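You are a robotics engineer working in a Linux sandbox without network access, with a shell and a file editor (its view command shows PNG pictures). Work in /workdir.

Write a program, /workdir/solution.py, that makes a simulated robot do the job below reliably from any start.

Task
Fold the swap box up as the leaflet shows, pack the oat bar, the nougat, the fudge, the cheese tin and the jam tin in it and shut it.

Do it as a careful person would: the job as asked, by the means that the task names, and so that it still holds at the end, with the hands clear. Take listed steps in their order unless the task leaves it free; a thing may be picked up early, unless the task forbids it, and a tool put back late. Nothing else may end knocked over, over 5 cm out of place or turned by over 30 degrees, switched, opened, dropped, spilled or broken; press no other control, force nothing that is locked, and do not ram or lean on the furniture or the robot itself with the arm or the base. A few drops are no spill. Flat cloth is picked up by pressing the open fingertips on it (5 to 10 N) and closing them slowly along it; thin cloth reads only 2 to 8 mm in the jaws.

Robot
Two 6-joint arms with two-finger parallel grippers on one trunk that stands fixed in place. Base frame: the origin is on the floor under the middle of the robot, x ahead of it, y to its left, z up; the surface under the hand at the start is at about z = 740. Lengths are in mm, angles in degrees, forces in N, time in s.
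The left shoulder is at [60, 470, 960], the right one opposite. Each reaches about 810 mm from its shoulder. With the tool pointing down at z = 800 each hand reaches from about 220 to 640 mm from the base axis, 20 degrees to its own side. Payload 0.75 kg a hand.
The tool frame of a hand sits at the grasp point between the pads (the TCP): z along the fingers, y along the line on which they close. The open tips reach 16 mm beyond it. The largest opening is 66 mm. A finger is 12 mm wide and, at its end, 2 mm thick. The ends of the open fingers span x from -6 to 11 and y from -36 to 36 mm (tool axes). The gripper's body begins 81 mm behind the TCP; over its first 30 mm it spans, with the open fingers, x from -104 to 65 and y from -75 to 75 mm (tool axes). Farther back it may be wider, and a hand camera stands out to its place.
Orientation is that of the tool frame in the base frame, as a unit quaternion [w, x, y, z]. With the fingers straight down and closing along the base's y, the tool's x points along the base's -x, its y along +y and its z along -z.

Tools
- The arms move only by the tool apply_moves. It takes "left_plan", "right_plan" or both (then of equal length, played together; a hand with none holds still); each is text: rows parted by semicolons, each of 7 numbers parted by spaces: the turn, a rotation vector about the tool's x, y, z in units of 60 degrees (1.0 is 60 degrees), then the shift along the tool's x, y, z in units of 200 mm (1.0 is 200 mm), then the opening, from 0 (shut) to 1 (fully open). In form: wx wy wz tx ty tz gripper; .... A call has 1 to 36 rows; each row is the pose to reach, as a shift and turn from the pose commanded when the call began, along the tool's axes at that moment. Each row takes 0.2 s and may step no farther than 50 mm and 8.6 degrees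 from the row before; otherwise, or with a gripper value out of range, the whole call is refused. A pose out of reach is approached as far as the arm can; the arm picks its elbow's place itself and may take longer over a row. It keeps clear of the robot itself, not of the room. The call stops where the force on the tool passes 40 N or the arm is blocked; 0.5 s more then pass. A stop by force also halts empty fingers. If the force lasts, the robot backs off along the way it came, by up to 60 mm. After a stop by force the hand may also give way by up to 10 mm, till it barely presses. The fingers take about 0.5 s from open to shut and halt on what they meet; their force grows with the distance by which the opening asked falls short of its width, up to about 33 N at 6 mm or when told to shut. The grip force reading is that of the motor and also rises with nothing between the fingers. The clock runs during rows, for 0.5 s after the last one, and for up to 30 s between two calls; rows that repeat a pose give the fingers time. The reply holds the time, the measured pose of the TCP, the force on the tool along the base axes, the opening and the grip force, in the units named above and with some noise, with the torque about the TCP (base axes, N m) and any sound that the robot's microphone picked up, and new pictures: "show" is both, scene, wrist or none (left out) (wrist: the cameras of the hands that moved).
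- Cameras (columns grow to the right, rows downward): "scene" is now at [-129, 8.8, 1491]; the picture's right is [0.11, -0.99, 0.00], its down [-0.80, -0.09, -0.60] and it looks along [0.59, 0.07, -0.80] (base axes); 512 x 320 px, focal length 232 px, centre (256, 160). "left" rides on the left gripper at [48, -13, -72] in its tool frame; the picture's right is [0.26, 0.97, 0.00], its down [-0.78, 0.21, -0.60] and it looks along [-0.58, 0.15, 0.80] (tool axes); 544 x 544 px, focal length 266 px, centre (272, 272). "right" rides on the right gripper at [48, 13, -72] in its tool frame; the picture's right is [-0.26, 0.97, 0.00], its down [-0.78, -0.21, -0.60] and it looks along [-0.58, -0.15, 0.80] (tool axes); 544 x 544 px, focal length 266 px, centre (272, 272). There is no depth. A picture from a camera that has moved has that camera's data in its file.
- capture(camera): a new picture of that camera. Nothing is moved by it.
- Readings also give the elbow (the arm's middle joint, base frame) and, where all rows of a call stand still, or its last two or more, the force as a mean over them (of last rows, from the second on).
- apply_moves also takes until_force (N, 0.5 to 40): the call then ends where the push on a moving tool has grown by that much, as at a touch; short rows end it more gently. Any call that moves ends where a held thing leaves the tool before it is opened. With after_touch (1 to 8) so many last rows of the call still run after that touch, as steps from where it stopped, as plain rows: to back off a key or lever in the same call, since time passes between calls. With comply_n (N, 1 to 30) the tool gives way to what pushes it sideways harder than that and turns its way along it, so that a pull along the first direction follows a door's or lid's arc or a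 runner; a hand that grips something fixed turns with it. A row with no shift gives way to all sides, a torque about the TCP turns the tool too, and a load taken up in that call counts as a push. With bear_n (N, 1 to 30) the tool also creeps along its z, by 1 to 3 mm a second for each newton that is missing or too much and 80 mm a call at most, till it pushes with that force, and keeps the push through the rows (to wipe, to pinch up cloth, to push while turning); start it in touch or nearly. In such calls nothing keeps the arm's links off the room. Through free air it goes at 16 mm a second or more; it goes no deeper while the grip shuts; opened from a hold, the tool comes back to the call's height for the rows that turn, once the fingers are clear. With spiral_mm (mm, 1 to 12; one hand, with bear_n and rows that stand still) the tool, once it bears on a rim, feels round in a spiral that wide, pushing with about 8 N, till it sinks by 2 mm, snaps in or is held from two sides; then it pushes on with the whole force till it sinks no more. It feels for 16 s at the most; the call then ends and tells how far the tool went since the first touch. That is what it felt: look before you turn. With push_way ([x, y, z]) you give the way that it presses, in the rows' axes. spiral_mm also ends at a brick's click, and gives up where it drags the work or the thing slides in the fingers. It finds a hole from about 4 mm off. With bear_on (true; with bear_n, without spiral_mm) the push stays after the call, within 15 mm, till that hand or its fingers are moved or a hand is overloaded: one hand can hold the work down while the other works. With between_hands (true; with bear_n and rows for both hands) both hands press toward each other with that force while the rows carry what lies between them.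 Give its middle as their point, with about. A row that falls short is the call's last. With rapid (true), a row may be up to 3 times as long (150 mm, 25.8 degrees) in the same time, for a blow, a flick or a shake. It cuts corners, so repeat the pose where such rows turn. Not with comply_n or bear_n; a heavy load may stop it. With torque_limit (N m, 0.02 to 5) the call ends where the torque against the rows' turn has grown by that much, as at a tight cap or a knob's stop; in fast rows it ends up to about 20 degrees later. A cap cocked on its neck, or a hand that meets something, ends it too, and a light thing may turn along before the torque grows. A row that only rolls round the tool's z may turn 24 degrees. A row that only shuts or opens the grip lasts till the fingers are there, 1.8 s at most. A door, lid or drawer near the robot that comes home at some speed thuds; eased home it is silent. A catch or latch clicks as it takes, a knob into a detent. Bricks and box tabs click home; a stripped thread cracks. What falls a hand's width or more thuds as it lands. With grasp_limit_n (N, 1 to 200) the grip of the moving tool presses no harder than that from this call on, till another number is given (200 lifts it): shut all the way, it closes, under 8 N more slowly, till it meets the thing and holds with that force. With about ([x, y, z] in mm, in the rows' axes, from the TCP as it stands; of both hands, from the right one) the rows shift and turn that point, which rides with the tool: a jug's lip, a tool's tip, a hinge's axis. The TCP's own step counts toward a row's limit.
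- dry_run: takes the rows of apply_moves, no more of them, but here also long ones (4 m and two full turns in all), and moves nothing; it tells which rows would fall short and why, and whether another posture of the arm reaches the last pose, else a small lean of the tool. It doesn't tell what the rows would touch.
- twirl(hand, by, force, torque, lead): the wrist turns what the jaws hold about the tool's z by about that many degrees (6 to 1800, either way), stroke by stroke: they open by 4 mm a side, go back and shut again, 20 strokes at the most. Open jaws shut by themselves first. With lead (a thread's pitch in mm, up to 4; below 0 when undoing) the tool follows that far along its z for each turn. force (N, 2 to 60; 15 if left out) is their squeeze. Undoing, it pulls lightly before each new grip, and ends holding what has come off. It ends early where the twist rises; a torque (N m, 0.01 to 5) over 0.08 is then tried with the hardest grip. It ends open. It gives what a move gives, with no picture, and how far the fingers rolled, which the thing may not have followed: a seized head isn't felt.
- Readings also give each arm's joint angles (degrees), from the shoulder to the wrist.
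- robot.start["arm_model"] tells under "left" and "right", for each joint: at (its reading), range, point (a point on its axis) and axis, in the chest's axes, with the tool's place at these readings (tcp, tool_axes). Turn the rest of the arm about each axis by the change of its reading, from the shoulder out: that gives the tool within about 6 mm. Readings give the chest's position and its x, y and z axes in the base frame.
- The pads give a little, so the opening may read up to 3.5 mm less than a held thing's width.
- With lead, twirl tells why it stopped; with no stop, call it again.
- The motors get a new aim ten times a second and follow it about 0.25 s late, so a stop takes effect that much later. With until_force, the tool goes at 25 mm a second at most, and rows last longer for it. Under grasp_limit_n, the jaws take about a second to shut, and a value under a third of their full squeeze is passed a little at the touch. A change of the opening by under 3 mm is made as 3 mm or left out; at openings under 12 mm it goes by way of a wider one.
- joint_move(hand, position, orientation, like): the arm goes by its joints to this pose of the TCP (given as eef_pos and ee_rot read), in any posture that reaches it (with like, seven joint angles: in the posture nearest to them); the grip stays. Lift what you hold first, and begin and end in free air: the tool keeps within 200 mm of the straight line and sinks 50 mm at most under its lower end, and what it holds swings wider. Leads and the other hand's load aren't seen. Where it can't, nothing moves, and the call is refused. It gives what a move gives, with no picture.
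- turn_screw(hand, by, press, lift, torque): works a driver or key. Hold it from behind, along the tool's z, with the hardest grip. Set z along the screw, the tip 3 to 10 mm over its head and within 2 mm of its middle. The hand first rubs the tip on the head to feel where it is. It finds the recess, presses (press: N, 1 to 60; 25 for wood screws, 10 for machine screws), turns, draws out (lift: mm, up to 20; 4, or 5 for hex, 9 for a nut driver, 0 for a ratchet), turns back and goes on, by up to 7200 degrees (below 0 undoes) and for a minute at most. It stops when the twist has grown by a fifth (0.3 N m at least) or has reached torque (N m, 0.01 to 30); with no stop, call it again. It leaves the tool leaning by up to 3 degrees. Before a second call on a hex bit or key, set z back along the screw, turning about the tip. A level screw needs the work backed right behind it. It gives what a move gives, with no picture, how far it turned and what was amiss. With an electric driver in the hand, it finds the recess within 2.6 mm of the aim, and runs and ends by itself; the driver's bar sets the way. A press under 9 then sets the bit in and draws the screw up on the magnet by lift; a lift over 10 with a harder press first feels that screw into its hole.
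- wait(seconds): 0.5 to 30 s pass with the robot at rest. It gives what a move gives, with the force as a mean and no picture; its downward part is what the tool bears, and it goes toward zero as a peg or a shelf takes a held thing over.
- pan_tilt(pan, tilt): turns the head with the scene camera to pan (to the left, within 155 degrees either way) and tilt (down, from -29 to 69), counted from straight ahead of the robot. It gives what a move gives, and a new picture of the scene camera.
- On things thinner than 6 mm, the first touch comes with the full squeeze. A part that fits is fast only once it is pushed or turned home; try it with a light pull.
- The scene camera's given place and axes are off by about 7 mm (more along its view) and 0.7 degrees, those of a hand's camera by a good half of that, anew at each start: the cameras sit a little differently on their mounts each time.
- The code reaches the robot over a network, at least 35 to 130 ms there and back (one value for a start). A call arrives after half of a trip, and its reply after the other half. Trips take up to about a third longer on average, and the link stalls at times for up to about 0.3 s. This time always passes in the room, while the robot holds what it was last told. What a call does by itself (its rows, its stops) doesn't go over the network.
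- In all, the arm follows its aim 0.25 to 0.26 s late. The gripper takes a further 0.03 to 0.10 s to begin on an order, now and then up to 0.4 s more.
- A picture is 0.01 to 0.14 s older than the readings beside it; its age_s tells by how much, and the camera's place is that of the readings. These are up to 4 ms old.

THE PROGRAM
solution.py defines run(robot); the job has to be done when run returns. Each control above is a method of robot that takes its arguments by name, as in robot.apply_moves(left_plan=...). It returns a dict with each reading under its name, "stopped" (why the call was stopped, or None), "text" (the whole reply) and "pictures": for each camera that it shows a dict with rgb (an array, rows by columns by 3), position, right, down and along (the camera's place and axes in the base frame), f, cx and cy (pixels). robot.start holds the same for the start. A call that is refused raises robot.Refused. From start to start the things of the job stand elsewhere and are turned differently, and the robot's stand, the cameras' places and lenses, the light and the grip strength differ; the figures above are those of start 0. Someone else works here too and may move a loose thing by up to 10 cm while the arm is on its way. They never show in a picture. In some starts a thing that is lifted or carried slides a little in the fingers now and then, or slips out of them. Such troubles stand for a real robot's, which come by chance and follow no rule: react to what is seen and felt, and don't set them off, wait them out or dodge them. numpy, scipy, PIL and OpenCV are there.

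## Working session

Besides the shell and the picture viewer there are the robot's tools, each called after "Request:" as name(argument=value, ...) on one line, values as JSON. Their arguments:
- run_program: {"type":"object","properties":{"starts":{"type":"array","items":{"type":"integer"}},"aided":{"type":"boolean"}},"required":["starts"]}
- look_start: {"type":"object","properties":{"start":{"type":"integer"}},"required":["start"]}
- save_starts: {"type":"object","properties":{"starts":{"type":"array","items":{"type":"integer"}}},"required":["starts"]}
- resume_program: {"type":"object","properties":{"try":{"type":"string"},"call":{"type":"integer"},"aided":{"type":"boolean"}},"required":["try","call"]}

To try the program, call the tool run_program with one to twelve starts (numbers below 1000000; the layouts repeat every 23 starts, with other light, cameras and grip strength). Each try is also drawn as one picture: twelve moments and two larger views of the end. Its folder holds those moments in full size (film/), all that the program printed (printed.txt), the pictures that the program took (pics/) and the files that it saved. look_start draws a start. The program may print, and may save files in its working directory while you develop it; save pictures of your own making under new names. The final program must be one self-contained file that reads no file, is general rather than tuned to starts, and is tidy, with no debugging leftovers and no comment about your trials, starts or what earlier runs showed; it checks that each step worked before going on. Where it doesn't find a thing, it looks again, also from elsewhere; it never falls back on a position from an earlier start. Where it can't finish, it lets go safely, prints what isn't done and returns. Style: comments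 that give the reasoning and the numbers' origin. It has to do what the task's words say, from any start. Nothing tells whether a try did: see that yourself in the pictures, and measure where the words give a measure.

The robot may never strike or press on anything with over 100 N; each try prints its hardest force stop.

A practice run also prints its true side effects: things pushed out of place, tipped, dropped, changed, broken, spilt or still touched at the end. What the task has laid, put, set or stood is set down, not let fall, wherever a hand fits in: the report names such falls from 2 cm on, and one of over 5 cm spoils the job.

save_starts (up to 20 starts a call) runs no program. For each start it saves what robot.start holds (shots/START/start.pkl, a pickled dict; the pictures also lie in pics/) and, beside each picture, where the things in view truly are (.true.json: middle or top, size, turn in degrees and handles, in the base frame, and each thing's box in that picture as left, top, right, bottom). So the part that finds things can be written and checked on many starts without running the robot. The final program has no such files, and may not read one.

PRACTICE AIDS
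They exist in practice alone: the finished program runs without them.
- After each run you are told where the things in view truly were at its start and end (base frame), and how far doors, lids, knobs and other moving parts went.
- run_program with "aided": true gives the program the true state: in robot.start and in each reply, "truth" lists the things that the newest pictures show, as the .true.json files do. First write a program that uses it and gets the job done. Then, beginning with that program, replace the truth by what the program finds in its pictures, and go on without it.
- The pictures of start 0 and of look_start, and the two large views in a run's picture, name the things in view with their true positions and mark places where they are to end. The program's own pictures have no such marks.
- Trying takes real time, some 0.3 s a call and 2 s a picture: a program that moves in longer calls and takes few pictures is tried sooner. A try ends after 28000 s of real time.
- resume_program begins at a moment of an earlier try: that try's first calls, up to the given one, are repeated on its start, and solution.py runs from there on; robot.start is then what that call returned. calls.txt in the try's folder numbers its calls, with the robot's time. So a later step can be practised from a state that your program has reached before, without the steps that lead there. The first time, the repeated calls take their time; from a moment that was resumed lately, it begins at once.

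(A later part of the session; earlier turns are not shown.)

```bash
cd /workdir; cat job.py
```

```text
from arm import *
import model,geo
sin=lambda a:np.sin(np.radians(a)); cos=lambda a:np.cos(np.radians(a))
def leanb(tilt,az,roll=0):
    """tool whose fingers lean by tilt toward azimuth az; roll 0: jaws level, big camera ahead"""
    r=rot(Z,az)[:,0]
    return frame(r*sin(tilt)-Z*cos(tilt),np.cross(Z,r))@rot(Z,roll)
class Job:
    def __init__(s,robot):
        s.b=Bot(robot); s.L,s.R=s.b.L,s.b.R; s.m=s.b.mem; s.fake=hasattr(type(robot),'fake'); s.ang=s.m.setdefault('ang',{k:0 for k in model.PANELS})
        s.O,s.B=s.m.get('pose') or boxpose(s.b.last)
    def W(s,u,v,z=0): return s.O+s.B@np.array([u,v,z],float)
    def D(s,u,v,z=0): return s.B@np.array([u,v,z],float)
    def loc(s,p): return s.B.T@(p-s.O)
    yaw=property(lambda s:np.degrees(np.arctan2(s.B[1,0],s.B[0,0])))
    def see(s,snap=None):
        if not s.fake:
            if snap: s.b.snap(*snap)
            for k in model.PANELS:
                a=hinge(s.b.last,k)
                if a==a: s.ang[k]=a
            if any(t['name']=='swap box' for t in s.b.last['truth']): s.O,s.B=boxpose(s.b.last)
            for t in s.b.last['truth']:
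                if t['name']=='swap box': s.ang['tilt']=t['tilt']
                if t['name']=='swap box lid' and hinge(s.b.last,'bw')!=hinge(s.b.last,'bw'): p=s.loc(t['pivot']); s.ang['bw']=np.degrees(np.arctan2(p[2]-1.5,p[1]-91.5))
        s.m['pose']=(s.O,s.B)
    def rep(s,tag,a=None,keys=None):
        s.see(); o=''
        if a: o=f"e{np.round(s.B.T@(a.p-a.want[0])).astype(int)} F{np.round(s.B.T@a.F).astype(int)} w{a.w:.0f}"
        C=model.cloud(s.ang)
        for x in (s.L,s.R):
            P,r=geo.spheres(x.h,x.p,x.R,x.w/66); P=(P[10:]-s.O)@s.B
            if x is not a: continue
            for k,c in C.items():
                d=(np.linalg.norm(P[:,None]-c[None],axis=2)-r[10:,None]).min()
                if d<6: log(f'  WARN {x.h} body near {k} {d:.0f} at {tag}')
        old=s.m.get('shown',{}); ch=' '.join(f'{k}={v:.0f}' for k,v in s.ang.items() if abs(v-old.get(k,0))>1.5 or keys and k in keys); s.m['shown']={k:v if abs(v-old.get(k,0))>1.5 else old.get(k,0) for k,v in s.ang.items()}
        if not s.fake: log(f'#{s.b.n} {tag} {o} box {s.O[0]:.0f},{s.O[1]:.0f},{s.yaw:.0f} {ch}')
    def rise(s,a,z=125):
        if a.load[2]<-1: a.bear(2,(a.p,None,None),settle=4); a.by(Z*22,load=0,step=8); a.sync()
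        if a.want[0][2]<740+z-5: a.go((np.r_[a.want[0][:2],740+z],None,None),load=0)
    def reach(s,a,pose,z=125):
        p,R,w=pose; top=np.r_[p[:2],max(p[2],740+z)]; s.rise(a,z); q=ik(a.h,top,R)
        if q is None: raise Fail('unreachable')
        if a.other.load[2]>-1 and a.gap([(top,R,w),pose])<100: s.park(a.other)
        a.jump(top,R,w); a.go(pose)
    def park(s,a): s.rise(a); a.jump(*{'left':([370,330,930 if s.ang.get('lid',0)<10 else 1060],DOWN),'right':([370,-220,900],DOWN)}[a.h])
    def hold(s,a,u,v,tilt,az,roll,force=17,z=14):
        R=leanb(tilt,az,roll)
        if np.linalg.norm(a.tip()-s.W(u,v,3))>12 or np.abs(a.R-R).max()>.15: s.reach(a,at(s.W(u,v,z),R)); a.land(8 if z<20 else 16)
        a.bear(force,bear_on=True)
    def shift(s,a,pt,to,force=17):
        """slide the box with the holding hand till its point pt lies at to"""
        for attempt in range(2):
            s.see(); d=np.r_[to,740]-s.W(*pt)
            if np.linalg.norm(d)<6: break
            a.bear(8,settle=3); goal=a.p+d+unit(d)*2; a.bear(8,(goal,None,None),side=unit(d)*4,step=10,settle=2)
            for i in range(4):
                e=(goal-a.p)*[1,1,0]
                if np.linalg.norm(e)<3: break
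                a.bear(8,(a.want[0]+e*.8,None,None),side=unit(d)*4,step=6,settle=1)
            if s.fake: s.O=s.O+d
            a.bear(8,(a.p,None,None),settle=1); a.bear(force,bear_on=True); s.rep('shifted',a)
    def turn(s,yaw1=0):
        """the right hand is the pivot, the left swings the lid"""
        s.see()
        if abs(s.yaw-yaw1)<4: return
        s.R.bear(8,bear_on=True); s.hold(s.L,0,170,15,-40,0,force=10)
        for attempt in range(4):
            s.see(); d=yaw1-s.yaw
            if abs(d)<2: break
            c=s.R.tip(); p=s.L.want[0]; t=s.L.tip(); n=int(abs(d)/2)+1
            s.L.bear(12,*[(p+(rot(Z,d*k/n)-np.eye(3))@((t-c)*[1,1,0]),None,None) for k in range(1,n+1)],side=unit(np.cross(Z,t-c))*np.sign(d)*4,settle=2)
            if s.fake: s.B=rot(Z,d)@s.B; s.O=s.O+(rot(Z,d)-np.eye(3))@((s.O-c)*[1,1,0])
            s.rep('turned',s.L)
        s.R.bear(20,(s.R.p,None,None),bear_on=True); s.rise(s.L)
    def lift(s,H,name,h,n,length,f,P=22,N=11,rest=20):
        """pinch-roll. returns the table height reading"""
        n=s.D(*n); ax=np.cross(n,Z); R0=frame(-Z,n*f); RR=lambda a:rot(ax,a)@R0
        a0=-(66-length)/2-1; hover=1.1; g=length-10
        def A(d,z,a,w=66): return at(s.W(*h)+n*d+Z*z,RR(a),w,-f)
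        def tip(k): t=H.tip(k*f)-s.W(*h); return np.array([t@n,t[2]])
        def tilt(): return np.degrees(np.arcsin(H.R[2,1]*f))
        s.reach(H,A(a0,24,-10)); H.land(); H.bear(P); zB=tip(1)[1]
        s.rise(H,0); H.go(A(a0,zB+12,5)); H.land(); H.bear(P); zA=tip(-1)[1]
        if s.fake: zA,zB=3.8,1
        tv=np.degrees(np.arcsin((zB-zA)/66)); log(f'zA{zA:.1f} zB{zB:.1f}')
        for attempt in range(6):
            t0=tv+hover
            if attempt: H.go(A(a0,zA+14,t0),A(a0,zA+5,t0),step=15); H.land()
            H.bear(P,A(tip(-1)[0],tip(-1)[1],t0))
            for i in range(3):
                e=tilt()-tv-hover
                if abs(e)<.25 or s.fake: break
                t0-=np.clip(e,-2,2); H.bear(P,A(*tip(-1),t0),settle=2)
            A0,B0=tip(-1),tip(1)
            H.go(*[(None,None,g)]*8,limit=6)
            w=H.w if not s.fake else length+4; dA,z=tip(-1) if not s.fake else (-4,4)
            pre=f'h{hover:.1f} A{A0} B{B0} > A{dA:.0f} B{tip(1)[0]:.0f}'
            over=w<length-5; stuck=not s.fake and B0[0]-tip(1)[0]<1 and dA-A0[0]>1
            if not over and not stuck:
                H.bear(P,*[(*A(dA,z,t0-a*(hover+.3),w)[:2],g) for a in (.5,1)],settle=2)
                pre+=f' > A{tip(-1)} B{tip(1)}'
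                if not s.fake: w=H.w; dA,z=tip(-1)
                H.bear(P,*[(*A(dA,z,t0+a,w)[:2],g) for a in (-.5,0,.5,1,2,3.5,6)],settle=0,limit=N); pre+=f' > A{tip(-1)[0]:.0f} w{H.w:.0f}'
                if H.w>length-5 or s.fake:
                    H.bear(P,*[(*A(dA,z,a,w)[:2],g) for a in np.linspace(t0+12,44,6)],settle=0)
            s.rep(f'roll {pre} > A{tip(-1)}',H)
            if not s.fake: w=H.w; dA,z=tip(-1)
            a=min(tilt(),18)
            try:
                H.bear(P*.8,(*A(dA,z,a,w)[:2],g),settle=0,turn=5)
                H.bear(6,A(dA,z,a),settle=4)
            except Fail: pass
            H.go((H.p+Z*3,None,66),(H.p+Z*25,None,66),A(-16,55,0),load=0,step=10); H.sync()
            s.see()
            if s.fake or (s.ang[name]+(name=='iw')*s.ang['wt']>rest): return zB
            hover+=.5*stuck-.5*over
        raise Fail('lift')
    def crease(s,name,h,n,length,goal,f):
        """lift a panel off the table and fold it over. h: point on the hinge, n: outward; f: finger (+-1) that is outermost"""
        H=s.L; zB=s.lift(H,name,h,n,length,f,rest=15); n=s.D(*n); R0=frame(-Z,n*f); h0=s.W(*h); k=length/49
        def Bf(d,z,w=66): return at(h0+n*d+Z*(z+zB),R0,w,f)
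        def arc(t,r,w=66): return Bf(r*k*cos(t)+1.5*sin(t),1.5+r*k*sin(t)-1.5*cos(t),w)
        H.go(Bf(length+9,45),Bf(length+9,4),limit=200)
        s.R.bear(22,side=n*4,settle=2,bear_on=True)
        H.go(Bf(45*k,8*k),Bf(35*k,22*k),Bf(22*k,30*k),arc(75,35),arc(90,35,55),arc(110,37,40),step=8,load=-n*5)
        H.go(*[arc(t,40,30) for t in np.linspace(120,min(goal,150),4)],step=8,load=-n*4-Z*10)
        if goal>150:
            for n_,t in ((18,152),(25,160),(28,goal)):
                H.bear(n_,(np.r_[arc(t,42,30)[0][:2],H.want[0][2]],None,None),step=3,settle=6); s.see()
                if s.fake or s.ang[name]>goal-5: break
            H.bear(10,settle=4)
        s.rep('over',H)
        H.go(*[arc(t,38,30) for t in np.linspace(goal,70,6)],Bf(30,65,30),step=15,load=0); H.sync()
        s.R.bear(17,(s.R.p,None,None),settle=2,bear_on=True)
        if s.fake: s.ang.update({name:.59*(goal-16),name[0]+'fe':-37,name[0]+'be':-37})
        s.rep(name)
    def ear(s,H,su,sv,goal=162,r=30,z=25):
        name={-1:'L',1:'R'}[su]+{-1:'f',1:'b'}[sv]+'e'; s.see(); k=su*sv
        def P(e,side=87,w=0,up=0): return at(s.W(su*(101.5+35/np.tan(np.radians(side))-r*sin(e)),sv*(88+r*cos(e)),z+up),frame(-Z,s.D(k*cos(max(e,-20)),sin(max(e,-20)))),w)
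        e0=s.ang.get(name,0); s0=s.ang.get(name[0]+'s',88)
        s.reach(H,P(e0,s0,36,35))
        H.go(P(e0,s0,36),P(e0,s0),STAY,STAY,step=12,limit=200)
        es=np.linspace(e0,goal,int((goal-e0)/6.5))[1:]
        H.go(*[P(e,up=3) for e in es if e<45],turn=8.2,load=Z*2); s.rep('earmid',H)
        H.go(*[P(e) for e in es if e>=45],turn=8.2,load=0); s.rep('earmax',H)
        H.go(*[P(e) for e in np.linspace(goal,92,10)[1:]],P(90,w=24),STAY,P(90,w=24,up=35),P(90,w=24,up=70),turn=8.2)
        if s.fake: s.ang[name]=85
        s.rep(name)
    def front(s,phase):
        H=s.R; s.see()
        def T(d,z,w=0,a=25,f=-1): return at(s.W(0,-91.5-d,z),frame(s.D(0,sin(a),-cos(a)),s.D(0,1)),w,f)
        def P(fw,top,r=42):
            return np.array([49*cos(fw)+7*cos(fw+top*.3)+(r-7)*cos(fw+top)+2*sin(fw+top),1.5+49*sin(fw)+7*sin(fw+top*.3)+(r-7)*sin(fw+top)-2*cos(fw+top)])
        def two(p,q): return T(*p,np.hypot(*(p-q)),np.degrees(np.arctan2(q[1]-p[1],p[0]-q[0])))
        if phase==0:
            s.reach(H,T(116,14)); H.land(2); z=s.loc(H.tip())[2] if not s.fake else 0; s.rep(f'table{z:.1f}',H)
            H.go(T(116,z+1.5),T(103,z+1.5),T(98,z+6),T(92,z+17),T(82,z+32),T(68,z+44),step=6,load=s.D(0,2)); s.rep('up1',H)
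            H.go(*[T(*P(a,60)) for a in range(20,71,10)],step=8); s.rep('up2',H)
            H.go(T(*P(55,40)),T(70,90),step=12,load=0)
            if s.fake: s.ang.update(fw=30,wt=8,iw=24)
        elif phase==1:
            s.reach(H,T(112,12))
            H.go(*[T(*P(0,t,52.6)+[2,-12]) for t in (30,45,60,75)],*[T(*P(0,t,38)) for t in (90,105,120)],step=8,load=s.D(0,3)); s.rep('top1',H)
            H.drive(*[T(*P(0,t,36)) for t in (135,150)],step=6,load=s.D(0,2,-7),most=14); s.rep('top2',H); s.b.snap('right')
            H.go(*[T(*P(0,t,38)) for t in (120,90,70)],T(70,75),step=12,load=0)
            if s.fake: s.ang.update(fw=18,wt=20,iw=50)
        else:
            p=T(66,5,66,45); s.reach(H,(p[0]-p[1][:,2]*60,*p[1:]),100); H.go(p); s.rep('under',H)
            H.go(T(42,5,66,45),*[T(38*cos(a)+2,38*sin(a),66,45) for a in (30,45,60,72)],T(5,36,66,45),step=8,load=s.D(0,3)); s.rep('up',H); s.b.snap('right')
            o=np.array([5,34.])
            H.drive(*[two(o,P(86,t,36)) for t in (75,95,115)],step=6,load=-Z*7,most=16); s.rep('down1',H); s.b.snap('right')
            H.drive(two(o-[0,4],P(86,135,36)),two(o-[0,12],P(88,155,38)),step=5,most=16); s.rep('down2',H)
            H.go(s.wall(14,0,-82,26),s.wall(5,0,-82,26),step=6,load=0); H.land(); H.bear(3); z=s.loc(H.tip())[2]+1
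            H.go(s.wall(z,-6,-84),STAY,STAY,STAY,load=0,limit=200); s.rep('squeezed',H)
            for a in (6,-10,6,-10,10,-12,0):
                H.go(s.wall(z,a,-87),turn=4)
                if 'click' in s.b.last['text']: s.m['clicks']=s.m.get('clicks',0)+s.b.last['text'].count('click')
                if s.m.get('clicks',0)>=2: H.go(s.wall(z,0,-87)); break
            H.go((None,None,30),STAY,STAY,s.wall(75,0,-87,30)); s.b.snap('right')
            if s.fake: s.ang.update(fw=90,wt=90,iw=90,Ls=90,Rs=90)
        s.rep('front')
    def lidframe(s,bw=None,lid=None):
        bw=s.ang.get('bw',0) if bw is None else bw; lid=s.ang.get('lid',0) if lid is None else lid; S=bw+lid
        return s.W(0,91.5+49.2*cos(bw),1.5+49.2*sin(bw)),s.D(0,cos(S),sin(S)),s.D(0,-sin(S),cos(S))
    def wall(s,z,a=0,v=-88,w=0,u=0): return at(s.W(u,v,z),frame(s.D(0,sin(a),-cos(a)),s.D(0,1)),w)
    def fork(s,p,e,w=66,f=-1):
        """left hand at elevation e; finger f (-1: the one behind the lid) at p"""
        return at(p,frame(-s.D(0,cos(e),sin(e)),s.D(0,sin(e),-cos(e))),w,-f)
    def back(s,top=100,uL=-40,uR=40):
        L,R=s.L,s.R; s.see()
        s.reach(R,s.wall(20,w=36,u=uR)); R.go(s.wall(20,u=uR),STAY,STAY,limit=200)
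        def tipped(a):
            p,M,w=s.wall(20,u=uR); Q=rot(s.D(1,0),a); c=s.W(0,-93,0); return c+Q@(p-c),Q@M,0
        R.go(*[tipped(a) for a in (5,10,15,20)])
        p=s.W(uL,300,98); s.reach(L,s.fork(p+s.D(0,cos(35),sin(35))*60,35)); L.go(s.fork(p,35)); s.b.snap('scene')
        R.go(*[tipped(a) for a in (15,10,5,0,-3)],load=-Z*8); s.rep('untipped',R)
        def P(S):
            h,t,n=s.lidframe(min(S,90),max(S-90,0)); return s.fork(h+t*183-n*2+s.D(uL,0),min(S+8,85))
        L.go(*[P(S) for S in np.arange(30,top+1,5)]); s.rep('raised',L); s.b.snap('scene')
        L.go(*[P(S) for S in np.arange(top,24,-8)]); p=L.want; L.go((p[0]+s.D(0,8,-12),None,None),(p[0]+s.D(0,75,15),None,None))
        R.go(tipped(0),load=0); R.go((None,None,40),STAY,STAY); s.rise(R)
        if s.fake: s.ang.update(bw=26,lid=0)
        s.b.snap('scene'); s.rep('back')
    def flip(s,H,poses):
        """jaws are symmetric: the half turn that keeps the last joint farthest from its ends"""
        def worst(M):
            q=ik(H.h,poses[0][0],poses[0][1]@M); m=0
            for p,R,w in poses: q=near(H.h,p,R@M,q); m=max(m,abs(q[5]))
            low=min((P[10:,2]-r[10:]).min() for P,r in [geo.spheres(H.h,p,R@M,w/66) for p,R,w in poses])-740
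            deck=min((np.hypot(np.maximum(P[:,0]-175,0),np.maximum(P[:,2]-833,0))-r).min() for P,r in [geo.spheres(H.h,p,R@M,w/66) for p,R,w in poses])
            return max(m-160,15-deck,-H.gap([(p,R@M,w) for p,R,w in poses]),50-low)
        return min((np.eye(3),rot(Z,180)),key=worst)
    def squeeze(s,H,name,h,t,U,n,r=25,depth=28,e0=60,lean=12,off=0,out=0):
        """h: top end of the hinge, t: along it toward the hand, U: where the panel points when flat, n: where it points at 90"""
        M=np.eye(3)
        def Q(A,B,a=-depth,w=None,k=1,du=0,dn=off):
            A,B=[h+t*a+U*(p[0]+du)+n*(p[1]+dn) for p in (A,B)]
            return at((A+B)/2,frame(n*sin(lean*k)-t*cos(lean*k),B-A)@M,min(66,np.linalg.norm(B-A)) if w is None else w)
        on=lambda e:(r*cos(e)+3*sin(e),r*sin(e)-3*cos(e))
        first=(-10,-32),(on(e0)[0]+20,r-7); last=(-r,-3),(-r,15)
        M=s.flip(H,[Q(*first,du=out),Q(*last)])
        s.reach(H,Q(*first,45,66,du=out,dn=0),z=60); H.go(Q(*first,w=66,du=out,dn=0),Q(*first,w=66,dn=0),step=15); s.rep('in',H)
        H.go(Q((-14,-5),(on(e0)[0]+18,r-3)),step=6,turn=5); s.rep('caught',H)
        H.drive(Q((-20,-5),on(92)),Q((-r,-3),on(125),k=.5),step=6,turn=5,tol=5,most=8); s.rep('pushed',H)
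        H.go(Q((-r,-3),on(145),w=0,k=0),Q(*last,w=0,k=0),STAY,STAY,STAY,load=0,limit=200); s.rep('squeezed',H)
        H.go(Q(*last,w=30,k=0),Q((0,-30),(0,36),dn=0,k=0),Q((out,-30),(out,36),dn=0,k=0),Q((out,-30),(out,36),55,dn=0,k=0),step=15)
        if s.fake: s.ang[name]=88
        s.b.snap('scene'); s.rep(name)
    def earsq(s,H,su,sv):
        s.see(); s.squeeze(H,{-1:'L',1:'R'}[su]+{-1:'f',1:'b'}[sv]+'e',s.W(su*101.5,sv*88,48),Z,s.D(0,sv),s.D(-su,0),r=34,e0=72,lean=0)
    def wing(s,su,goal=125):
        H=s.L; name={-1:'Lw',1:'Rw'}[su]; s.see(['scene']); h,t,n=s.lidframe(); U=s.D(su,0); h=h+U*96; M=np.eye(3)
        def P(e,w=0,a=152,r=26): return at(h+t*a+(U*cos(e)+n*sin(e))*r,frame(-t,U*sin(e)-n*cos(e))@M,w)
        e0=s.ang.get(name,0); M=s.flip(H,[P(e) for e in np.linspace(e0,goal,5)])
        s.reach(H,P(e0,66,215)); H.go(P(e0,66),P(e0),STAY,STAY,step=15,limit=200)
        H.go(*[P(e) for e in np.linspace(e0,goal,18)[1:]],turn=8.2); s.rep('twist',H); s.b.snap('scene')
        H.go(*[P(e) for e in np.linspace(goal,70,8)[1:]],P(70,30),STAY,P(70,30,235),turn=8.2); s.b.snap('scene'); s.rep('let go',H)
        if s.fake: s.ang[name]=65
        h,t,n=s.lidframe(); s.squeeze(H,name,h+U*96+t*170,t,U,n,off=10,out=24,lean=3)
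    def flap(s,goal=115):
        H=s.L; s.see(['scene']); b0,l0=s.ang.get('bw',0),s.ang.get('lid',0)
        def P(e,bw,lid,w=0,r=14):
            h,t,n=s.lidframe(bw,lid); return s.fork(h+t*172.3+(t*cos(e)+n*sin(e))*r,bw+lid+e,w,0)
        e0=s.ang.get('flap',0)
        s.reach(H,P(e0,b0,l0,66,70)); H.go(P(e0,b0,l0,66),P(e0,b0,l0),STAY,STAY,step=15,limit=200)
        path=[P(e0+(goal-e0)*k,b0+(24-b0)*k,l0+(3-l0)*k) for k in np.linspace(0,1,17)]
        H.go(*path[1:],turn=8.2); s.rep('flapmax',H); s.b.snap('scene')
        H.go(P(85,25,2),P(58,26,0),P(58,26,0,40),STAY,P(58,26,0,40,75),turn=8.2)
        if s.fake: s.ang.update(flap=55,bw=24,lid=0)
        s.rep('flap')
    def pack(s,name,u,v,width,lean,force):
        H=s.R; s.see(['scene'])
        t=[t for t in s.b.last['truth'] if t['name']==name][0]; c=np.array(t['centre'],float)
        az=90 if 'tin' in name else (t['yaw'])%180
        R=leanb(lean,az); p=np.r_[c[:2],744.]+R[:,2]*[1,1,0]*4
        s.reach(H,at(p+Z*30,R,min(66,width+24)),z=100); H.go(at(p,R,min(66,width+24)),step=12)
        H.go((None,None,0),limit=force); w=H.w; s.rep(f'grip{name}',H)
        R=leanb(lean,90+s.yaw); q=s.W(u,v,7)+R[:,2]*[1,1,0]*6
        H.by(Z*75); back=s.D(0,-12*(v>0)); H.go(at(q+back+Z*70,R),at(q+back+Z*10,R),at(q+Z*6,R),step=20); s.rep('over',H)
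        H.land(3); s.rep('down',H)
        H.go((None,None,min(66,w+8)),STAY,load=0); H.by(Z*70,step=15); H.sync(); s.see(['scene'])
        for t in s.b.last['truth']:
            if t['name']==name: log(name,s.loc(np.array(t['centre'])),t['yaw'])
    def close(s):
        L,R=s.L,s.R; s.see(['scene']); b0,l0=s.ang['bw'],s.ang['lid']
        s.hold(R,0,-10,32,90,180,force=17); s.rep('held',R)
        def U(bw,lid,e,a=105,gap=3):
            h,t,n=s.lidframe(bw,lid); return at(h+t*a-n*gap,leanb(90-e,s.yaw-90))
        p=U(b0,l0,22,152,12); s.reach(L,(p[0]+s.D(0,55,15),*p[1:]),z=170); L.go(p); s.rep('behind',L)
        L.go(*[U(b0+(90-b0)*k,l0+(8-l0)*k,22+4*k,152-45*k) for k in np.linspace(0,1,10)],step=12); s.b.snap('scene'); s.rep('bw up',L)
        L.go(*[U(90,l,26+l/6) for l in (16,24,32,38)],step=12); s.b.snap('scene'); s.rep('raised',L)
        R.bear(2,(R.p,None,None),settle=4); R.go(at(s.W(0,-14,16),leanb(32,90,180)),at(s.W(0,-52,44),leanb(45,90,180)),at(s.W(0,-85,60),leanb(48,90,180)),at(s.W(0,-135,70),leanb(48,90,180)),load=0,step=15); R.sync(); s.b.snap('scene'); s.rep('R out',L)
        L.go(*[U(90,l,e) for l,e in ((40,32),(50,36),(60,40),(66,42))],step=10); s.b.snap('scene'); s.rep('lowered',L)
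        def J(S,f=None,lean=30,gap=3.5,a=28,b=28):
            h,t,n=s.lidframe(90,S-90); C=h+t*172.3; A=C-t*a-n*gap
            if f is None: return at(A,frame(s.D(0,sin(lean),-cos(lean)),s.D(0,1))@M)
            B=C+(t*cos(f)+n*sin(f))*b+(t*sin(f)-n*cos(f))*3.5; d=A-B
            return at((A+B)/2,frame(np.cross(d,s.D(1,0)),d)@M,np.linalg.norm(d))
        M=np.eye(3) if leanb(30,90,90)[:,1]@s.D(0,1)>0 else rot(Z,180)
        R.go(at(s.W(0,-130,160),J(156)[1]),J(156,gap=35),J(161),step=20); s.b.snap('scene'); s.rep('R on lid',R)
        L.go(U(90,66,42,gap=50),at(s.W(0,135,110),L.want[1])); s.b.snap('scene'); s.rep('L off',R)
        Rl=leanb(10,-90+s.yaw,180)
        L.jump(*at(s.W(0,135,110),Rl)); L.go(at(s.W(0,125,12),Rl),at(s.W(0,100,12),Rl),step=15); s.rep('L near',L); L.land(8); L.bear(22,side=s.D(0,-8),bear_on=True); s.b.snap('scene'); s.rep('L stop',L)
        R.go(J(161,lean=10),J(161,20),J(161,50),step=8,turn=5); s.rep('R jaws',R)
        R.drive(*[J(161,f) for f in (65,80,95,112)],step=5,turn=5,load=s.D(0,8),most=20); s.b.snap('scene'); s.rep('flap in',R)
        R.go(J(166,112),J(171,112),step=4); s.b.snap('scene'); s.rep('down',R)
        R.go(J(171,90),J(172,55),J(173,30),step=5,turn=5,load=0); s.b.snap('scene'); s.rep('B out',R)
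        R.go(J(176,10),J(179,0),step=5); R.land(12); s.b.snap('scene'); s.rep('pressed',R)
        R.bear(20); s.b.snap('scene'); s.rep('pressed20',R)
        s.rise(R); s.rise(L); s.b.snap('scene'); s.rep('free')
    def edge(s,H,name,h,n,length,f,N,lean,top=35,P=24,tilt=9):
        n=s.D(*n); t=np.cross(n,Z); h=s.W(*h); G=H.other
        t=t*np.sign(t@(h-[60,470*SIDE[H.h],0]))
        R=rot(np.cross(Z,n),tilt)@frame(t*sin(lean)-Z*cos(lean),n*f)
        def T(d,z): return at(h+n*d+Z*z,R,66,f)
        def tip(): p=H.tip(f)-h; return np.array([p@n,p@t,p[2]])
        s.reach(H,T(length+9,12)); H.land(3); z=tip()[2]
        G.bear(P,side=n*N*.5,settle=3,bear_on=True); O=s.O
        H.go(T(length-1,z),step=4,load=-n*N*.5-Z*3); d=tip()[0]; h=h+t*tip()[1]; a=tip()
        H.go(T(d-1,z),STAY,load=-n*N-Z*2); b=tip(); F=H.F@np.c_[n,t,Z]
        d=b[0]-length; h=h+t*b[1]
        H.go(*[T(d+length*cos(e),z+length*sin(e)) for e in np.linspace(4,top,int(top/4))],load=-n*N+Z*2); c=tip(); s.see(); e=s.ang[name]+(name=='iw')*s.ang['fw']
        log(f'{name} N{N} z{z:.1f} {a} {b} F{F.round()} {c} F{(H.F@np.c_[n,t,Z]).round()} want{np.degrees(np.arcsin((c[2]-z)/length)):.0f} got {e:.0f} moved{(s.O-O)@np.c_[n,t]} yaw{s.yaw:.0f}')
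        H.go(T(d+length+8,z+length*sin(top)+5),load=0,step=6); H.go(T(d+length+8,40)); H.sync()
        G.bear(17,(G.p,None,None),settle=2,bear_on=True)
```

```bash
cd /workdir; cat full.py; cat solution.py; cat fake.py; cat model.py; cat geo.py; cat cn.py; cat vis.py; cat fit.py; cat mont.py; cat runs/068_start*/log.txt
```

```text
import sys,os; sys.path.insert(0,'/workdir')
from job import *
def run(robot):
    j=Job(robot); L,R=j.L,j.R
    H1=(R,0,-64,38,90,-45); H2=(L,5,15,30,-92,-50); H3=(R,0,45,32,75,0)
    def s1(): j.park(L); j.hold(*H1); j.shift(R,(0,0),(406,145)); j.turn()
    def s2(): j.see(['scene']); j.hold(*H1); j.shift(R,(-101.5,62),(308,208)); j.crease('Ls',(-101.5,62),(-1,0),49,163,1); j.rise(L)
    def s3(): j.hold(*H1); j.shift(R,(101.5,62),(508,208)); j.crease('Rs',(101.5,62),(1,0),49,163,1); j.rise(L)
    def s4(): j.hold(*H1); j.ear(L,1,1); j.earsq(L,1,1)
    def s5(): j.hold(*H1); j.ear(L,-1,1); j.earsq(L,-1,1)
    def s6(): j.park(L); j.hold(R,58,-137,37,88,167); j.ear(L,-1,-1)
    def s7(): j.park(L); j.hold(R,-63,-137,30,96,114); j.shift(R,(101.5,-88),(440,76)); j.ear(L,1,-1)
    def s8(): j.park(L); j.park(R); j.lift(L,'iw',(0,-147.4),(0,-1),45.6,-1,rest=8)
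    def s9(): j.hold(*H2); j.front(0); j.rise(R); j.shift(L,(0,0),(355,110))
    def s10(): j.hold(L,15,-108,47,-92,-11,z=26); j.front(1); j.rise(R)
    def s11(): j.hold(*H2); j.shift(L,(0,0),(355,80)); j.front(2); j.rise(R)
    def s12(): j.park(L); j.hold(*H3); j.shift(R,(0,0),(400,j.y0))
    def s13(): j.back()
    def s14(): j.hold(*H3,force=22,z=14); j.wing(1)
    def s15(): j.hold(*H3,force=22); j.wing(-1)
    def s16(): j.flap()
    def s17(): j.park(L); j.shift(R,(0,0),(345,j.y0)); j.park(R)
    def s18():
        for a in [('oat bar',-54,35,34,20,5),('nougat',52,36,32,28,5),('fudge',0,44,40,25,5),('cheese tin',-45,-44,52,0,10),('jam tin',45,-45,52,8,10)]: j.pack(*a)
        j.park(R)
    def s19(): j.close()
    j.y0=j.m.setdefault('y0',max(25,max(t['centre'][1]+t['size'][0]/2 for t in j.b.last['truth'] if t['name'] in('oat bar','nougat','fudge'))+135))
    for k,f in enumerate([s1,s2,s3,s4,s5,s6,s7,s8,s9,s10,s11,s12,s13,s14,s15,s16,s17,s18,s19],1):
        if j.m.get('done',0)>=k: continue
        for attempt in range(2):
            try: f(); break
            except Fail as e:
                print('FAIL',k,e,'@',j.b.n); log('FAIL',k,e)
                if attempt or k>=10 or str(e)!='stopped': return print({k:round(v) for k,v in j.ang.items() if abs(v)>2})
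                for a in (L,R):
                    if a.p[2]<850 and (a is L)==(k<9): a.go((None,None,max(a.w,30))); a.by(Z*25,step=8); j.rise(a)
        j.m['done']=k; j.b.save(); log('==',k,'@',j.b.n)
    print({k:round(v) for k,v in j.ang.items() if abs(v)>2})
import sys,os; sys.path.insert(0,'/workdir')
from job import *
def run(robot):
    j=Job(robot); L,R=j.L,j.R
    H1=(R,0,-30,38,90,-45); H2=(L,5,-20,30,-92,-50)
    j.park(L); j.hold(R,0,-64,38,90,-45); j.shift(R,(0,0),(400,145)); j.turn(); j.park(L); j.hold(*H1)
    for N in (8,12,16):
        try: j.edge(L,'Ls',(-101.5,10),(-1,0),49,1,N,15,top=16)
        except Fail as e: log('FAIL',e); j.rise(L); j.hold(*H1)
    j.rise(L); j.shift(R,(0,0),(385,145))
    for N in (8,12,16):
        try: j.edge(L,'Rs',(101.5,10),(1,0),49,1,N,30,top=16)
        except Fail as e: log('FAIL',e); j.rise(L); j.hold(*H1)
    j.park(L); j.park(R); j.hold(*H2)
    for N in (5,8,12):
        try: j.edge(R,'iw',(0,-91.5),(0,-1),101.5,-1,N,10,top=16)
        except Fail as e: log('FAIL',e); j.rise(R); j.hold(*H2)
"""offline stand-in: follows commands exactly, warns on reach / joint limits / hand clearance"""
import sys,os,json,copy; sys.path.insert(0,'/workdir')
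from geo import *
class Fake:
    class Refused(Exception): pass
    fake=True
    def __init__(s,start=0):
        s.start=pickle.load(open(f'/workdir/shots/{start}/start.pkl','rb'))
        s.start['truth']=json.load(open(f'/workdir/shots/{start}/pics/000_scene.true.json'))['things']
        s.st={h:[np.array(s.start[h+'_eef_pos']),q2R(s.start[h+'_ee_rot']),1.] for h in SIDE}; s.n=0; s.t=0; s.log=[]; s.q={h:ik(h,*s.st[h][:2]) for h in SIDE}
    def chk(s,w):
        from arm import near
        for h in SIDE:
            p,R,g=s.st[h]
            if ik(h,p,R) is None: w['reach '+h]=p; continue
            q=s.q[h]=near(h,p,R,s.q[h])
            if q[1]>68 or q[2]<11 or abs(q[3])>175 or q[4]>122 or q[4]<-100 or abs(q[5])>172: w['joint '+h]=q
            P,r=spheres(h,p,R,g); z=(P[10:,2]-r[10:]).min()-740
            if z<22: w['table '+h]=min(z,w.get('table '+h,99))
            z=(P[:,2]-r+999*(P[:,1]+r<400)).min()-740
            if z<55: w['parts '+h]=min(z,w.get('parts '+h,99))
            d=np.hypot(np.maximum(P[:,0]-175,0),np.maximum(P[:,2]-833,0))-r
            if d.min()<8: w['deck '+h]=min(d.min(),w.get('deck '+h,99))
        s.log.append((s.n,copy.deepcopy(s.st)))
        d=gap(*[spheres(h,*s.st[h]) for h in SIDE])
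        if d<25: w['hands']=min(d,w.get('hands',99))
    def rep(s,w):
        s.n+=1
        if w: print('  WARN call',s.n,{k:np.round(v,0) for k,v in w.items()})
        r=dict(s.start); r.update(stopped=None,text='',t=s.t)
        for h in SIDE:
            p,R,g=s.st[h]; q=s.q[h]; k=-SIDE[h]
            r.update({h+'_eef_pos':p,h+'_ee_rot':R2q(R),h+'_grip_width':66*g,h+'_joint angles':[k*q[0],q[1],0,q[2],k*q[3],q[4],k*q[5]]})
        return r
    def apply_moves(s,left_plan=None,right_plan=None,**kw):
        pl={h:np.array([[float(v) for v in r.split()] for r in t.split(';')]) for h,t in(('left',left_plan),('right',right_plan)) if t}
        s0=copy.deepcopy(s.st); w={}
        for i in range(len(next(iter(pl.values())))):
            for h,rows in pl.items():
                p,R,g=s0[h]; r=rows[i]; s.st[h]=[p+R@r[3:6]*200,R@Rot.from_rotvec(np.radians(r[:3]*60)).as_matrix(),r[6]]
                if 'bear_n' in kw:
                    p,R,g=s.st[h]; p[2]+=743-min((p+R@[0,k*33*g,16])[2] for k in(-1,1))
            s.chk(w); s.t+=.2
        s.t+=.5
        return s.rep(w)
    def joint_move(s,hand,position,orientation,like=None):
        k=-SIDE[hand]; s.st[hand][:2]=np.array(position),q2R(orientation); s.q[hand]=np.array([k*like[0],like[1],like[3],k*like[4],like[5],k*like[6]]); w={}; s.chk(w); s.t+=2
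        return s.rep(w)
    def capture(s,camera): return dict(s.start)
    def wait(s,seconds): return s.rep({})
    def pan_tilt(s,**kw): return s.rep({})
if __name__=='__main__':
    import runpy,builtins
    os.makedirs('/tmp/fk',exist_ok=True); os.chdir('/tmp/fk')
    pr=print
    if 'v' not in sys.argv: builtins.print=lambda *a,**k: pr(*a,**k) if k or a and ('WARN' in str(a[0]) or 'FAIL' in str(a[0]) or '==' in str(a[0])) else None
    f=Fake(int(sys.argv[1]) if len(sys.argv)>1 else 0); runpy.run_path('/workdir/solution.py')['run'](f); pr('calls',f.n,'t',f.t); pickle.dump(f.log,open('/tmp/fk/log.pkl','wb'))
from lib import *
def _m(P): return [(-u,v) for u,v in P]
def _sym(P): return P+_m(P)[::-1]
EAR=[(103,88),(103,144),(139,144),(148,135),(148,88)]
WING=[(96,146),(120,152),(133,168),(137,190),(137,300),(130,311),(96,311)]
# name: parent, point on hinge, outward direction, outline (flat layout)
PANELS={'base':(None,None,None,_sym([(101.5,-91.5),(101.5,91.5)])),
 'Rs':('base',(101.5,0),(1,0),[(101.5,-88),(150.5,-88),(150.5,88),(101.5,88)]),
 'Ls':('base',(-101.5,0),(-1,0),_m([(101.5,-88),(150.5,-88),(150.5,88),(101.5,88)])),
 'Rbe':('Rs',(125,88),(0,1),EAR),'Lbe':('Ls',(-125,88),(0,1),_m(EAR)),
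 'Rfe':('Rs',(125,-88),(0,-1),[(u,-v) for u,v in EAR]),'Lfe':('Ls',(-125,-88),(0,-1),[(-u,-v) for u,v in EAR]),
 'fw':('base',(0,-91.5),(0,-1),_sym([(101.5,-91.5),(101.5,-140.5)])),
 'wt':('fw',(0,-140.5),(0,-1),_sym([(98,-140.5),(98,-147.4)])),
 'iw':('wt',(0,-147.4),(0,-1),_sym([(98,-147.4),(98,-193),(73,-193),(73,-196),(38,-196),(38,-193)])),
 'bw':('base',(0,91.5),(0,1),_sym([(101.5,91.5),(101.5,140.7)])),
 'lid':('bw',(0,140.7),(0,1),_sym([(96,140.7),(96,313)])),
 'flap':('lid',(0,313),(0,1),_sym([(93,313),(93,340),(83,355)])),
 'Rw':('lid',(96,230),(1,0),WING),'Lw':('lid',(-96,230),(-1,0),_m(WING))}
def frames(ang):
    T={}
    for k,(par,h,n,_) in PANELS.items():
        if par is None: T[k]=(np.eye(3),np.zeros(3)); continue
        R=rot([n[1],-n[0],0],ang.get(k,0)); h=np.r_[h,1.5]; R0,t0=T[par]
        T[k]=(R0@R,R0@(h-R@h)+t0)
    return T
def cloud(ang,st=8):
    out={}
    for k,(R,t) in frames(ang).items():
        P=np.array(PANELS[k][3],float); lo,hi=P.min(0),P.max(0)
        U,V=np.meshgrid(np.linspace(lo[0],hi[0],int((hi[0]-lo[0])/st)+2),np.linspace(lo[1],hi[1],int((hi[1]-lo[1])/st)+2))
        out[k]=np.c_[U.ravel(),V.ravel(),U.ravel()*0+1.5]@R.T+t
    return out
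from lib import *
def spheres(h,p,R,g):
    w=33*g; S=[]
    for s in(-1,1):
        for z,r in((11,5),(-3,9),(-22,15),(-45,20),(-68,18)): S.append((0,s*(w+r*.45),z,r))
    S+=[(0,y,-93,16) for y in range(-60,61,20)]
    S+=[(0,0,-125,36),(0,0,-150,36),(-83,0,-122,29),(-52,0,-135,22),(52,-13*SIDE[h],-80,15),(30,-13*SIDE[h],-85,10),(0,0,-185,35),(0,0,-215,35)]
    S=np.array(S,float); P=p+S[:,:3]@R.T; r=S[:,3]
    q=ik(h,p,R)
    if q is not None:
        a=np.radians(q[1]+OFF); E=np.array([60,470*SIDE[h],960.])+rot([0,0,1],q[0])@np.array([np.sin(a),0,np.cos(a)])*L1
        Wp=p-R[:,2]*200; P=np.r_[P,[Wp+(E-Wp)*k/6 for k in range(1,7)]]; r=np.r_[r,[28]*6]
    return P,r
def gap(a,b):
    (P,r),(Q,s)=a,b
    return (np.linalg.norm(P[:,None]-Q[None],axis=2)-r[:,None]-s[None]).min()
import pickle,sys,glob
d=glob.glob('runs/%03d_*'%int(sys.argv[1]))[0]; st=pickle.load(open(d+'/state.pkl','rb')); t=st[int(sys.argv[2])]['t']
L=[l.split() for l in open(d+'/calls.txt') if l[0].isdigit()]
print(d, min((l for l in L if l[3]!='capture'),key=lambda l:abs(float(l[1])-t)))
open('resume.txt','w').write('/workdir/'+d+' '+' '.join(sys.argv[3:]))
import json,cv2,numpy as np
from lib import *
from mont import mont
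def load(f):
    d=json.load(open(f[:-4]+'.json')); d={k:np.array(v) for k,v in d.items()}; d['rgb']=cv2.imread(f)[:,:,::-1].copy(); return d
def proj(c,P):
    d=np.asarray(P,float)-c['position']; z=d@c['along']
    return np.stack([c['cx']+c['f']*(d@c['right'])/z,c['cy']+c['f']*(d@c['down'])/z],-1)
def ray(c,u,v): return c['along']+c['right']*(u-c['cx'])/c['f']+c['down']*(v-c['cy'])/c['f']
def onz(c,u,v,z):
    d=ray(c,u,v); return c['position']+d*(z-c['position'][2])/d[2]
def ortho(c,o,ex,ey,xr,yr,s):
    X,Y=np.meshgrid(np.arange(xr[0],xr[1],1/s),np.arange(yr[0],yr[1],1/s))
    P=np.array(o)+X[...,None]*np.array(ex)+Y[...,None]*np.array(ey)
    uv=proj(c,P).astype(np.float32)
    return cv2.remap(c['rgb'][:,:,::-1],uv[...,0]-.5,uv[...,1]-.5,cv2.INTER_CUBIC)
def grid(im,xr,yr,s,st=20):
    im=im.copy()
    for x in range(int(np.ceil(xr[0]/st))*st,xr[1],st):
        X=int((x-xr[0])*s); cv2.line(im,(X,0),(X,8),(0,0,255)); cv2.putText(im,str(x),(X-10,20),0,.33,(0,0,255))
        for y in range(int(np.ceil(yr[0]/st))*st,yr[1],st): cv2.circle(im,(X,int((y-yr[0])*s)),1,(0,0,255),-1)
    for y in range(int(np.ceil(yr[0]/st))*st,yr[1],st):
        Y=int((y-yr[0])*s); cv2.putText(im,str(y),(0,Y+4),0,.33,(0,0,255))
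    return im
from ctl import *
import glob
D=[]
for f in sorted(glob.glob('runs/*/state.pkl')):
    st=pickle.load(open(f,'rb'))
    for k,v in st.items():
        r=v.get('read')
        if not r: continue
        for h in SIDE:
            try:
                j=r[h+'_joint angles']; s=-SIDE[h]; q0=np.array([s*j[0],j[1],j[3],s*j[4],j[5],s*j[6]])
                q=near(h,np.array(r[h+'_eef_pos']),q2R(r[h+'_ee_rot']),q0); qc=near(h,*v[h][1],q)
            except Exception as e: continue
            if r['stopped']: continue
            tau=fk(h,q,True).T@np.r_[r[h+'_force'],r[h+'_moment']]
            D.append(np.r_[q,q-qc,tau,v[h][3],v[h][4],r[h+'_eef_pos'][2],SIDE[h],int(f[5:8]),k])
D=np.array(D); np.save('/tmp/D.npy',D); print(D.shape)
q=D[:,:6];e=D[:,6:12];t=D[:,12:18]
re=np.sin(np.radians(q[:,1]+OFF)); rw=np.sin(np.radians(q[:,1]+q[:,2])); 
rh=np.array([np.sin(np.radians(a[1]+a[2]-0)+np.radians(a[4])*np.cos(np.radians(a[3]))) for a in q])
np.set_printoptions(precision=2)
for i in range(6):
    X=np.c_[np.radians(e[:,i]),np.ones(len(D)),re,rw,rh] if i in(1,2,4) else np.c_[np.radians(e[:,i]),np.ones(len(D))]
    ok=np.ones(len(D),bool)
    for it in range(4):
        c=np.linalg.lstsq(X[ok],t[ok,i],rcond=None)[0]; res=t[:,i]-X@c; ok=np.abs(res)<3*res[ok].std()
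    print(i,c,res[ok].std(),ok.sum(),t[:,i].std())
import sys,cv2,numpy as np
def mont(files,out,cols=3,scale=1.0,labels=None):
    ims=[cv2.imread(f) if isinstance(f,str) else f for f in files]
    ims=[cv2.resize(i,None,fx=scale,fy=scale,interpolation=cv2.INTER_CUBIC if scale>1 else cv2.INTER_AREA) for i in ims]
    h=max(i.shape[0] for i in ims);w=max(i.shape[1] for i in ims)
    rows=(len(ims)+cols-1)//cols
    M=np.zeros((rows*h,cols*w,3),np.uint8)
    for k,i in enumerate(ims):
        r,c=divmod(k,cols);M[r*h:r*h+i.shape[0],c*w:c*w+i.shape[1]]=i
        l=labels[k] if labels else (files[k][-28:] if isinstance(files[k],str) else str(k))
        cv2.putText(M,l,(c*w+3,r*h+14),0,0.45,(0,255,255),1)
    cv2.imwrite(out,M)
if __name__=='__main__':
    mont(sys.argv[4:],sys.argv[1],int(sys.argv[2]),float(sys.argv[3]))
#10 shifted e[0 0 0] F[ 0 -1 20] w0 box 403,146,-3 
Ls N8 z2.0 [46.6 -0.   3.1] [46.2 -0.   3. ] F[13. -5.  3.] [26.8 -2.5 20.7] F[-1.  1. -6.] want22 got 0 moved[-2.  -3.3] yaw-4
Ls N12 z2.2 [47.1  0.   1.9] [46.8  0.1  1.8] F[18. -2.  4.] [45.  -1.2 12.1] F[ 11.   4. -10.] want12 got 12 moved[-2.4 -3.8] yaw-4
  ! 43 stopped in row 2 (right hand): the force on the tool passed its limit at 40 N (the readings are from after the stop); the commanded pose is now the me
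FAIL stopped
Ls N16 z1.9 [49.5  0.   2.9] [47.  -2.6  2.7] F[10.  6. -3.] [ 17.4 -11.6  22.8] F[ 1.  1. -6.] want25 got 0 moved[-3.9 -5.1] yaw-6
#65 shifted e[-1  6  0] F[-3 -2 19] w0 box 391,155,-8 
#70 shifted e[1 4 0] F[-1 -2 20] w0 box 388,152,-8 
Rs N8 z4.1 [52.   0.   6.9] [49.   6.5  6.5] F[-9. -6.  8.] [33.2 23.4 17.2] F[13.  4. -6.] want16 got 0 moved[7.  2.4] yaw-8
Rs N12 z4.1 [50.9  0.   6.3] [45.3  9.3  7.4] F[-1. -5.  8.] [22.7 28.9 16.8] F[13.  5. -6.] want15 got 0 moved[ 2.3 -3.6] yaw-8
  ! 93 stopped in row 3 (right hand): the force on the tool passed its limit at 40 N (the readings are from after the stop); the commanded pose is now the me
FAIL stopped
Rs N16 z4.3 [57.9  0.   9.1] [52.2 11.4  6.8] F[-1. -7. 12.] [22.1 41.6 14.5] F[14.  6. -6.] want12 got 0 moved[12.8 -2. ] yaw-8
iw N5 z1.9 [101.9  -0.    1.9] [101.6  -0.1   1.9] F[18. -7.  4.] [96.8 -0.1 31.2] F[ 6. -1. -6.] want17 got 16 moved[-7.3  8.7] yaw-8
iw N8 z1.8 [109.2  -0.    1.8] [109.3   0.3   2. ] F[-3.  5. -1.] [104.4  -0.3  31.9] F[ 7.  0. -6.] want17 got 17 moved[0.5 0.9] yaw-8
iw N12 z2.1 [109.5  -0.    1.9] [109.8   0.    2.2] F[-1.  6. -5.] [102.9  -0.5  36.9] F[ 8.  3. -4.] want20 got 20 moved[0.9 0.5] yaw-8
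#14 shifted e[3 3 0] F[ 2  1 20] w0 box 403,149,9 
#21 turned e[-4  0  0] F[-12   3  18] w0 box 413,148,5 
#22 turned e[-5  0  0] F[-13   3  16] w0 box 418,148,3 
#23 turned e[-4  0  0] F[-12   2  12] w0 box 421,148,1 
WARN LIMIT 34 right [  51.7   67.4   43.    33.6   43.6 -103.1]
WARN LIMIT 35 right [  51.7   68.3   43.9   33.2   43.8 -103.1]
WARN LIMIT 40 right [  53.8   69.1   44.6   33.    44.2 -103.1]
Ls N8 z3.3 [42.2  0.   6. ] [41.3 -1.4  4.8] F[12. -4.  3.] [19.4 -5.  23.9] F[-3.  2. -5.] want25 got 0 moved[-4.9 -4.3] yaw1
WARN LIMIT 46 right [  51.1   69.5   41.5   32.2   45.4 -102. ]
  ! 47 right hand out of reach, approached as far as the arm can: row 1 (row 1: joint 2 at its end (1 is at the shoulder); short by 9.0 mm and 1.0 degrees)
FAIL stopped
WARN LIMIT 48 right [  51.1   68.4   44.3   33.8   42.8 -105.5]
WARN LIMIT 53 right [  54.4   69.2   45.1   33.7   43.4 -105.5]
Ls N12 z3.4 [56.  -0.   3.4] [55.8 -0.1  3.6] F[11.  2. -3.] [54.  -1.8 15.2] F[ 10.   2. -11.] want14 got 14 moved[10.1  8.3] yaw0
  ! 60 stopped in row 3 (right hand): the force on the tool passed its limit at 40 N (the readings are from after the stop); the commanded pose is now the me
FAIL stopped
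WARN LIMIT 72 right [  56.2   67.    49.    34.5   42.5 -104.7]
Ls N16 z3.1 [51.6  0.   3.9] [48.4 -3.4  3.7] F[13.  4. -5.] [41.3 -7.9 15.4] F[15. -0. -9.] want15 got 14 moved[-1.4 -0.8] yaw-4
WARN LIMIT 78 right [  51.8   68.2   44.3   32.8   44.  -102.6]
  ! 79 right hand out of reach, approached as far as the arm can: row 1 (row 1: joint 2 at its end (1 is at the shoulder); short by 4.0 mm and 0.0 degrees)
FAIL stopped
WARN LIMIT 80 right [  51.8   67.6   46.    34.6   42.  -105.6]
WARN LIMIT 81 right [  51.8   67.    45.4   34.9   41.9 -105.6]
WARN LIMIT 84 right [  50.8   68.4   41.7   35.5   45.2 -107.5]
WARN LIMIT 85 right [  48.5   70.1   38.2   35.4   47.9 -108.9]
WARN LIMIT 86 right [  47.8   68.4   39.6   36.4   47.9 -110. ]
#89 shifted e[-15  -7   0] F[ 7  1 19] w0 box 376,152,-8 
#96 shifted e[-21  -8   0] F[ 5  0 19] w0 box 364,148,-9 
FAIL hands
FAIL hands
FAIL hands
iw N5 z0.9 [108.6   0.    4.2] [111.   -7.4   5.2] F[-11.   4.  -5.] [105.6  -7.3  37.3] F[-2.  1. -6.] want21 got 0 moved[  1.6 -27.1] yaw-11
iw N8 z1.0 [112.4   0.    4.4] [118.   -9.9   7.9] F[-10.   2.  -6.] [115.6  -7.7  39.8] F[-1.  0. -6.] want23 got 0 moved[0.2 0.2] yaw-12
iw N12 z1.0 [107.5  -0.    5.6] [107.3 -14.8   7.8] F[-8.  2. -5.] [ 99.6 -13.1  40.9] F[-1. -0. -5.] want23 got 0 moved[1.7 0.8] yaw-12
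#14 shifted e[0 1 0] F[-5 -4 20] w0 box 402,152,12 
#19 shifted e[2 1 0] F[ 3  2 18] w0 box 406,151,12 
#26 turned e[-5  0  0] F[-13   3  17] w0 box 419,150,5 
#27 turned e[-6  0  0] F[-12   3  16] w0 box 426,149,2 
WARN LIMIT 36 right [  51.3   67.6   39.3   33.    45.3 -101.9]
WARN LIMIT 37 right [  51.3   68.4   40.1   32.6   45.5 -101.9]
WARN LIMIT 38 right [  51.3   69.    39.8   32.8   45.1 -102.2]
WARN LIMIT 39 right [  51.3   69.9   40.7   32.4   45.4 -102.2]
WARN LIMIT 44 right [  53.5   70.7   41.4   32.3   45.8 -102.2]
Ls N8 z2.1 [40.7  0.   4.1] [40.5  0.4  3.5] F[16. -6.  4.] [18.5 -5.8 22.1] F[-1.  1. -4.] want24 got 0 moved[-2.5 -2.3] yaw1
WARN LIMIT 50 right [  51.1   70.1   40.4   32.3   45.8 -102.2]
  ! 51 right hand out of reach, approached as far as the arm can: row 2 (row 2: joint 2 at its end (1 is at the shoulder); short by 7.0 mm and 1.0 degrees)
FAIL stopped
WARN LIMIT 52 right [  51.3   69.1   42.7   33.    43.5 -104.6]
WARN LIMIT 57 right [  54.5   69.8   43.5   32.9   44.1 -104.6]
Ls N12 z2.1 [52.8  0.   2.9] [52.4  0.1  2.7] F[17. -5.  6.] [51.6 -0.4 13.7] F[ 15.  -1. -11.] want14 got 13 moved[9.8 7.6] yaw1
  ! 70 stopped in row 3 (right hand): the force on the tool passed its limit at 40 N (the readings are from after the stop); the commanded pose is now the me
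FAIL stopped
#86 shifted e[1 7 0] F[-5 -5 20] w0 box 383,160,-2 
#92 shifted e[5 4 0] F[-2 -3 19] w0 box 391,152,-2 
Rs N8 z10.2 [53.7  0.  12.5] [53.7  0.1 10.7] F[ 1. -4.  2.] [51.3 -0.2 24.7] F[19.  5. -7.] want17 got 18 moved[0. 0.] yaw-2
  ! 103 stopped in row 3 (right hand): the force on the tool passed its limit at 40 N (the readings are from after the stop); the commanded pose is now the me
FAIL stopped
Rs N12 z10.1 [57.  -0.  13.6] [57.2  0.1 10.1] F[-1. -6.  5.] [55.  -0.1 22.7] F[19.  3. -9.] want15 got 18 moved[ 3.9 -4.5] yaw-2
  ! 121 stopped in row 2 (right hand): the force on the tool passed its limit at 40 N (the readings are from after the stop); the commanded pose is now the me
FAIL stopped
Rs N16 z10.0 [56.4 -0.  16. ] [56.8 -0.1 10.1] F[ 2. -8.  5.] [54.8 -0.1 22.2] F[22. -1. -8.] want14 got 18 moved[ 3.6 -0.5] yaw-1
iw N5 z2.0 [102.2  -0.    2.8] [102.4   0.3   2.6] F[-7.  8. -4.] [91.6 -3.8 38.8] F[-1.  0. -5.] want21 got 0 moved[-5.9 13.9] yaw-1
iw N8 z2.2 [108.1   0.    2. ] [108.4  -0.    2.2] F[-3.  9. -6.] [101.1  -0.1  37.9] F[ 6.  3. -5.] want21 got 20 moved[0.2 0.4] yaw-1
iw N12 z2.2 [108.1  -0.    2. ] [108.3   0.4   2.1] F[ 1.  9. -3.] [98.6  0.  39.7] F[11.  1. -3.] want22 got 22 moved[0.2 0.2] yaw-1
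```

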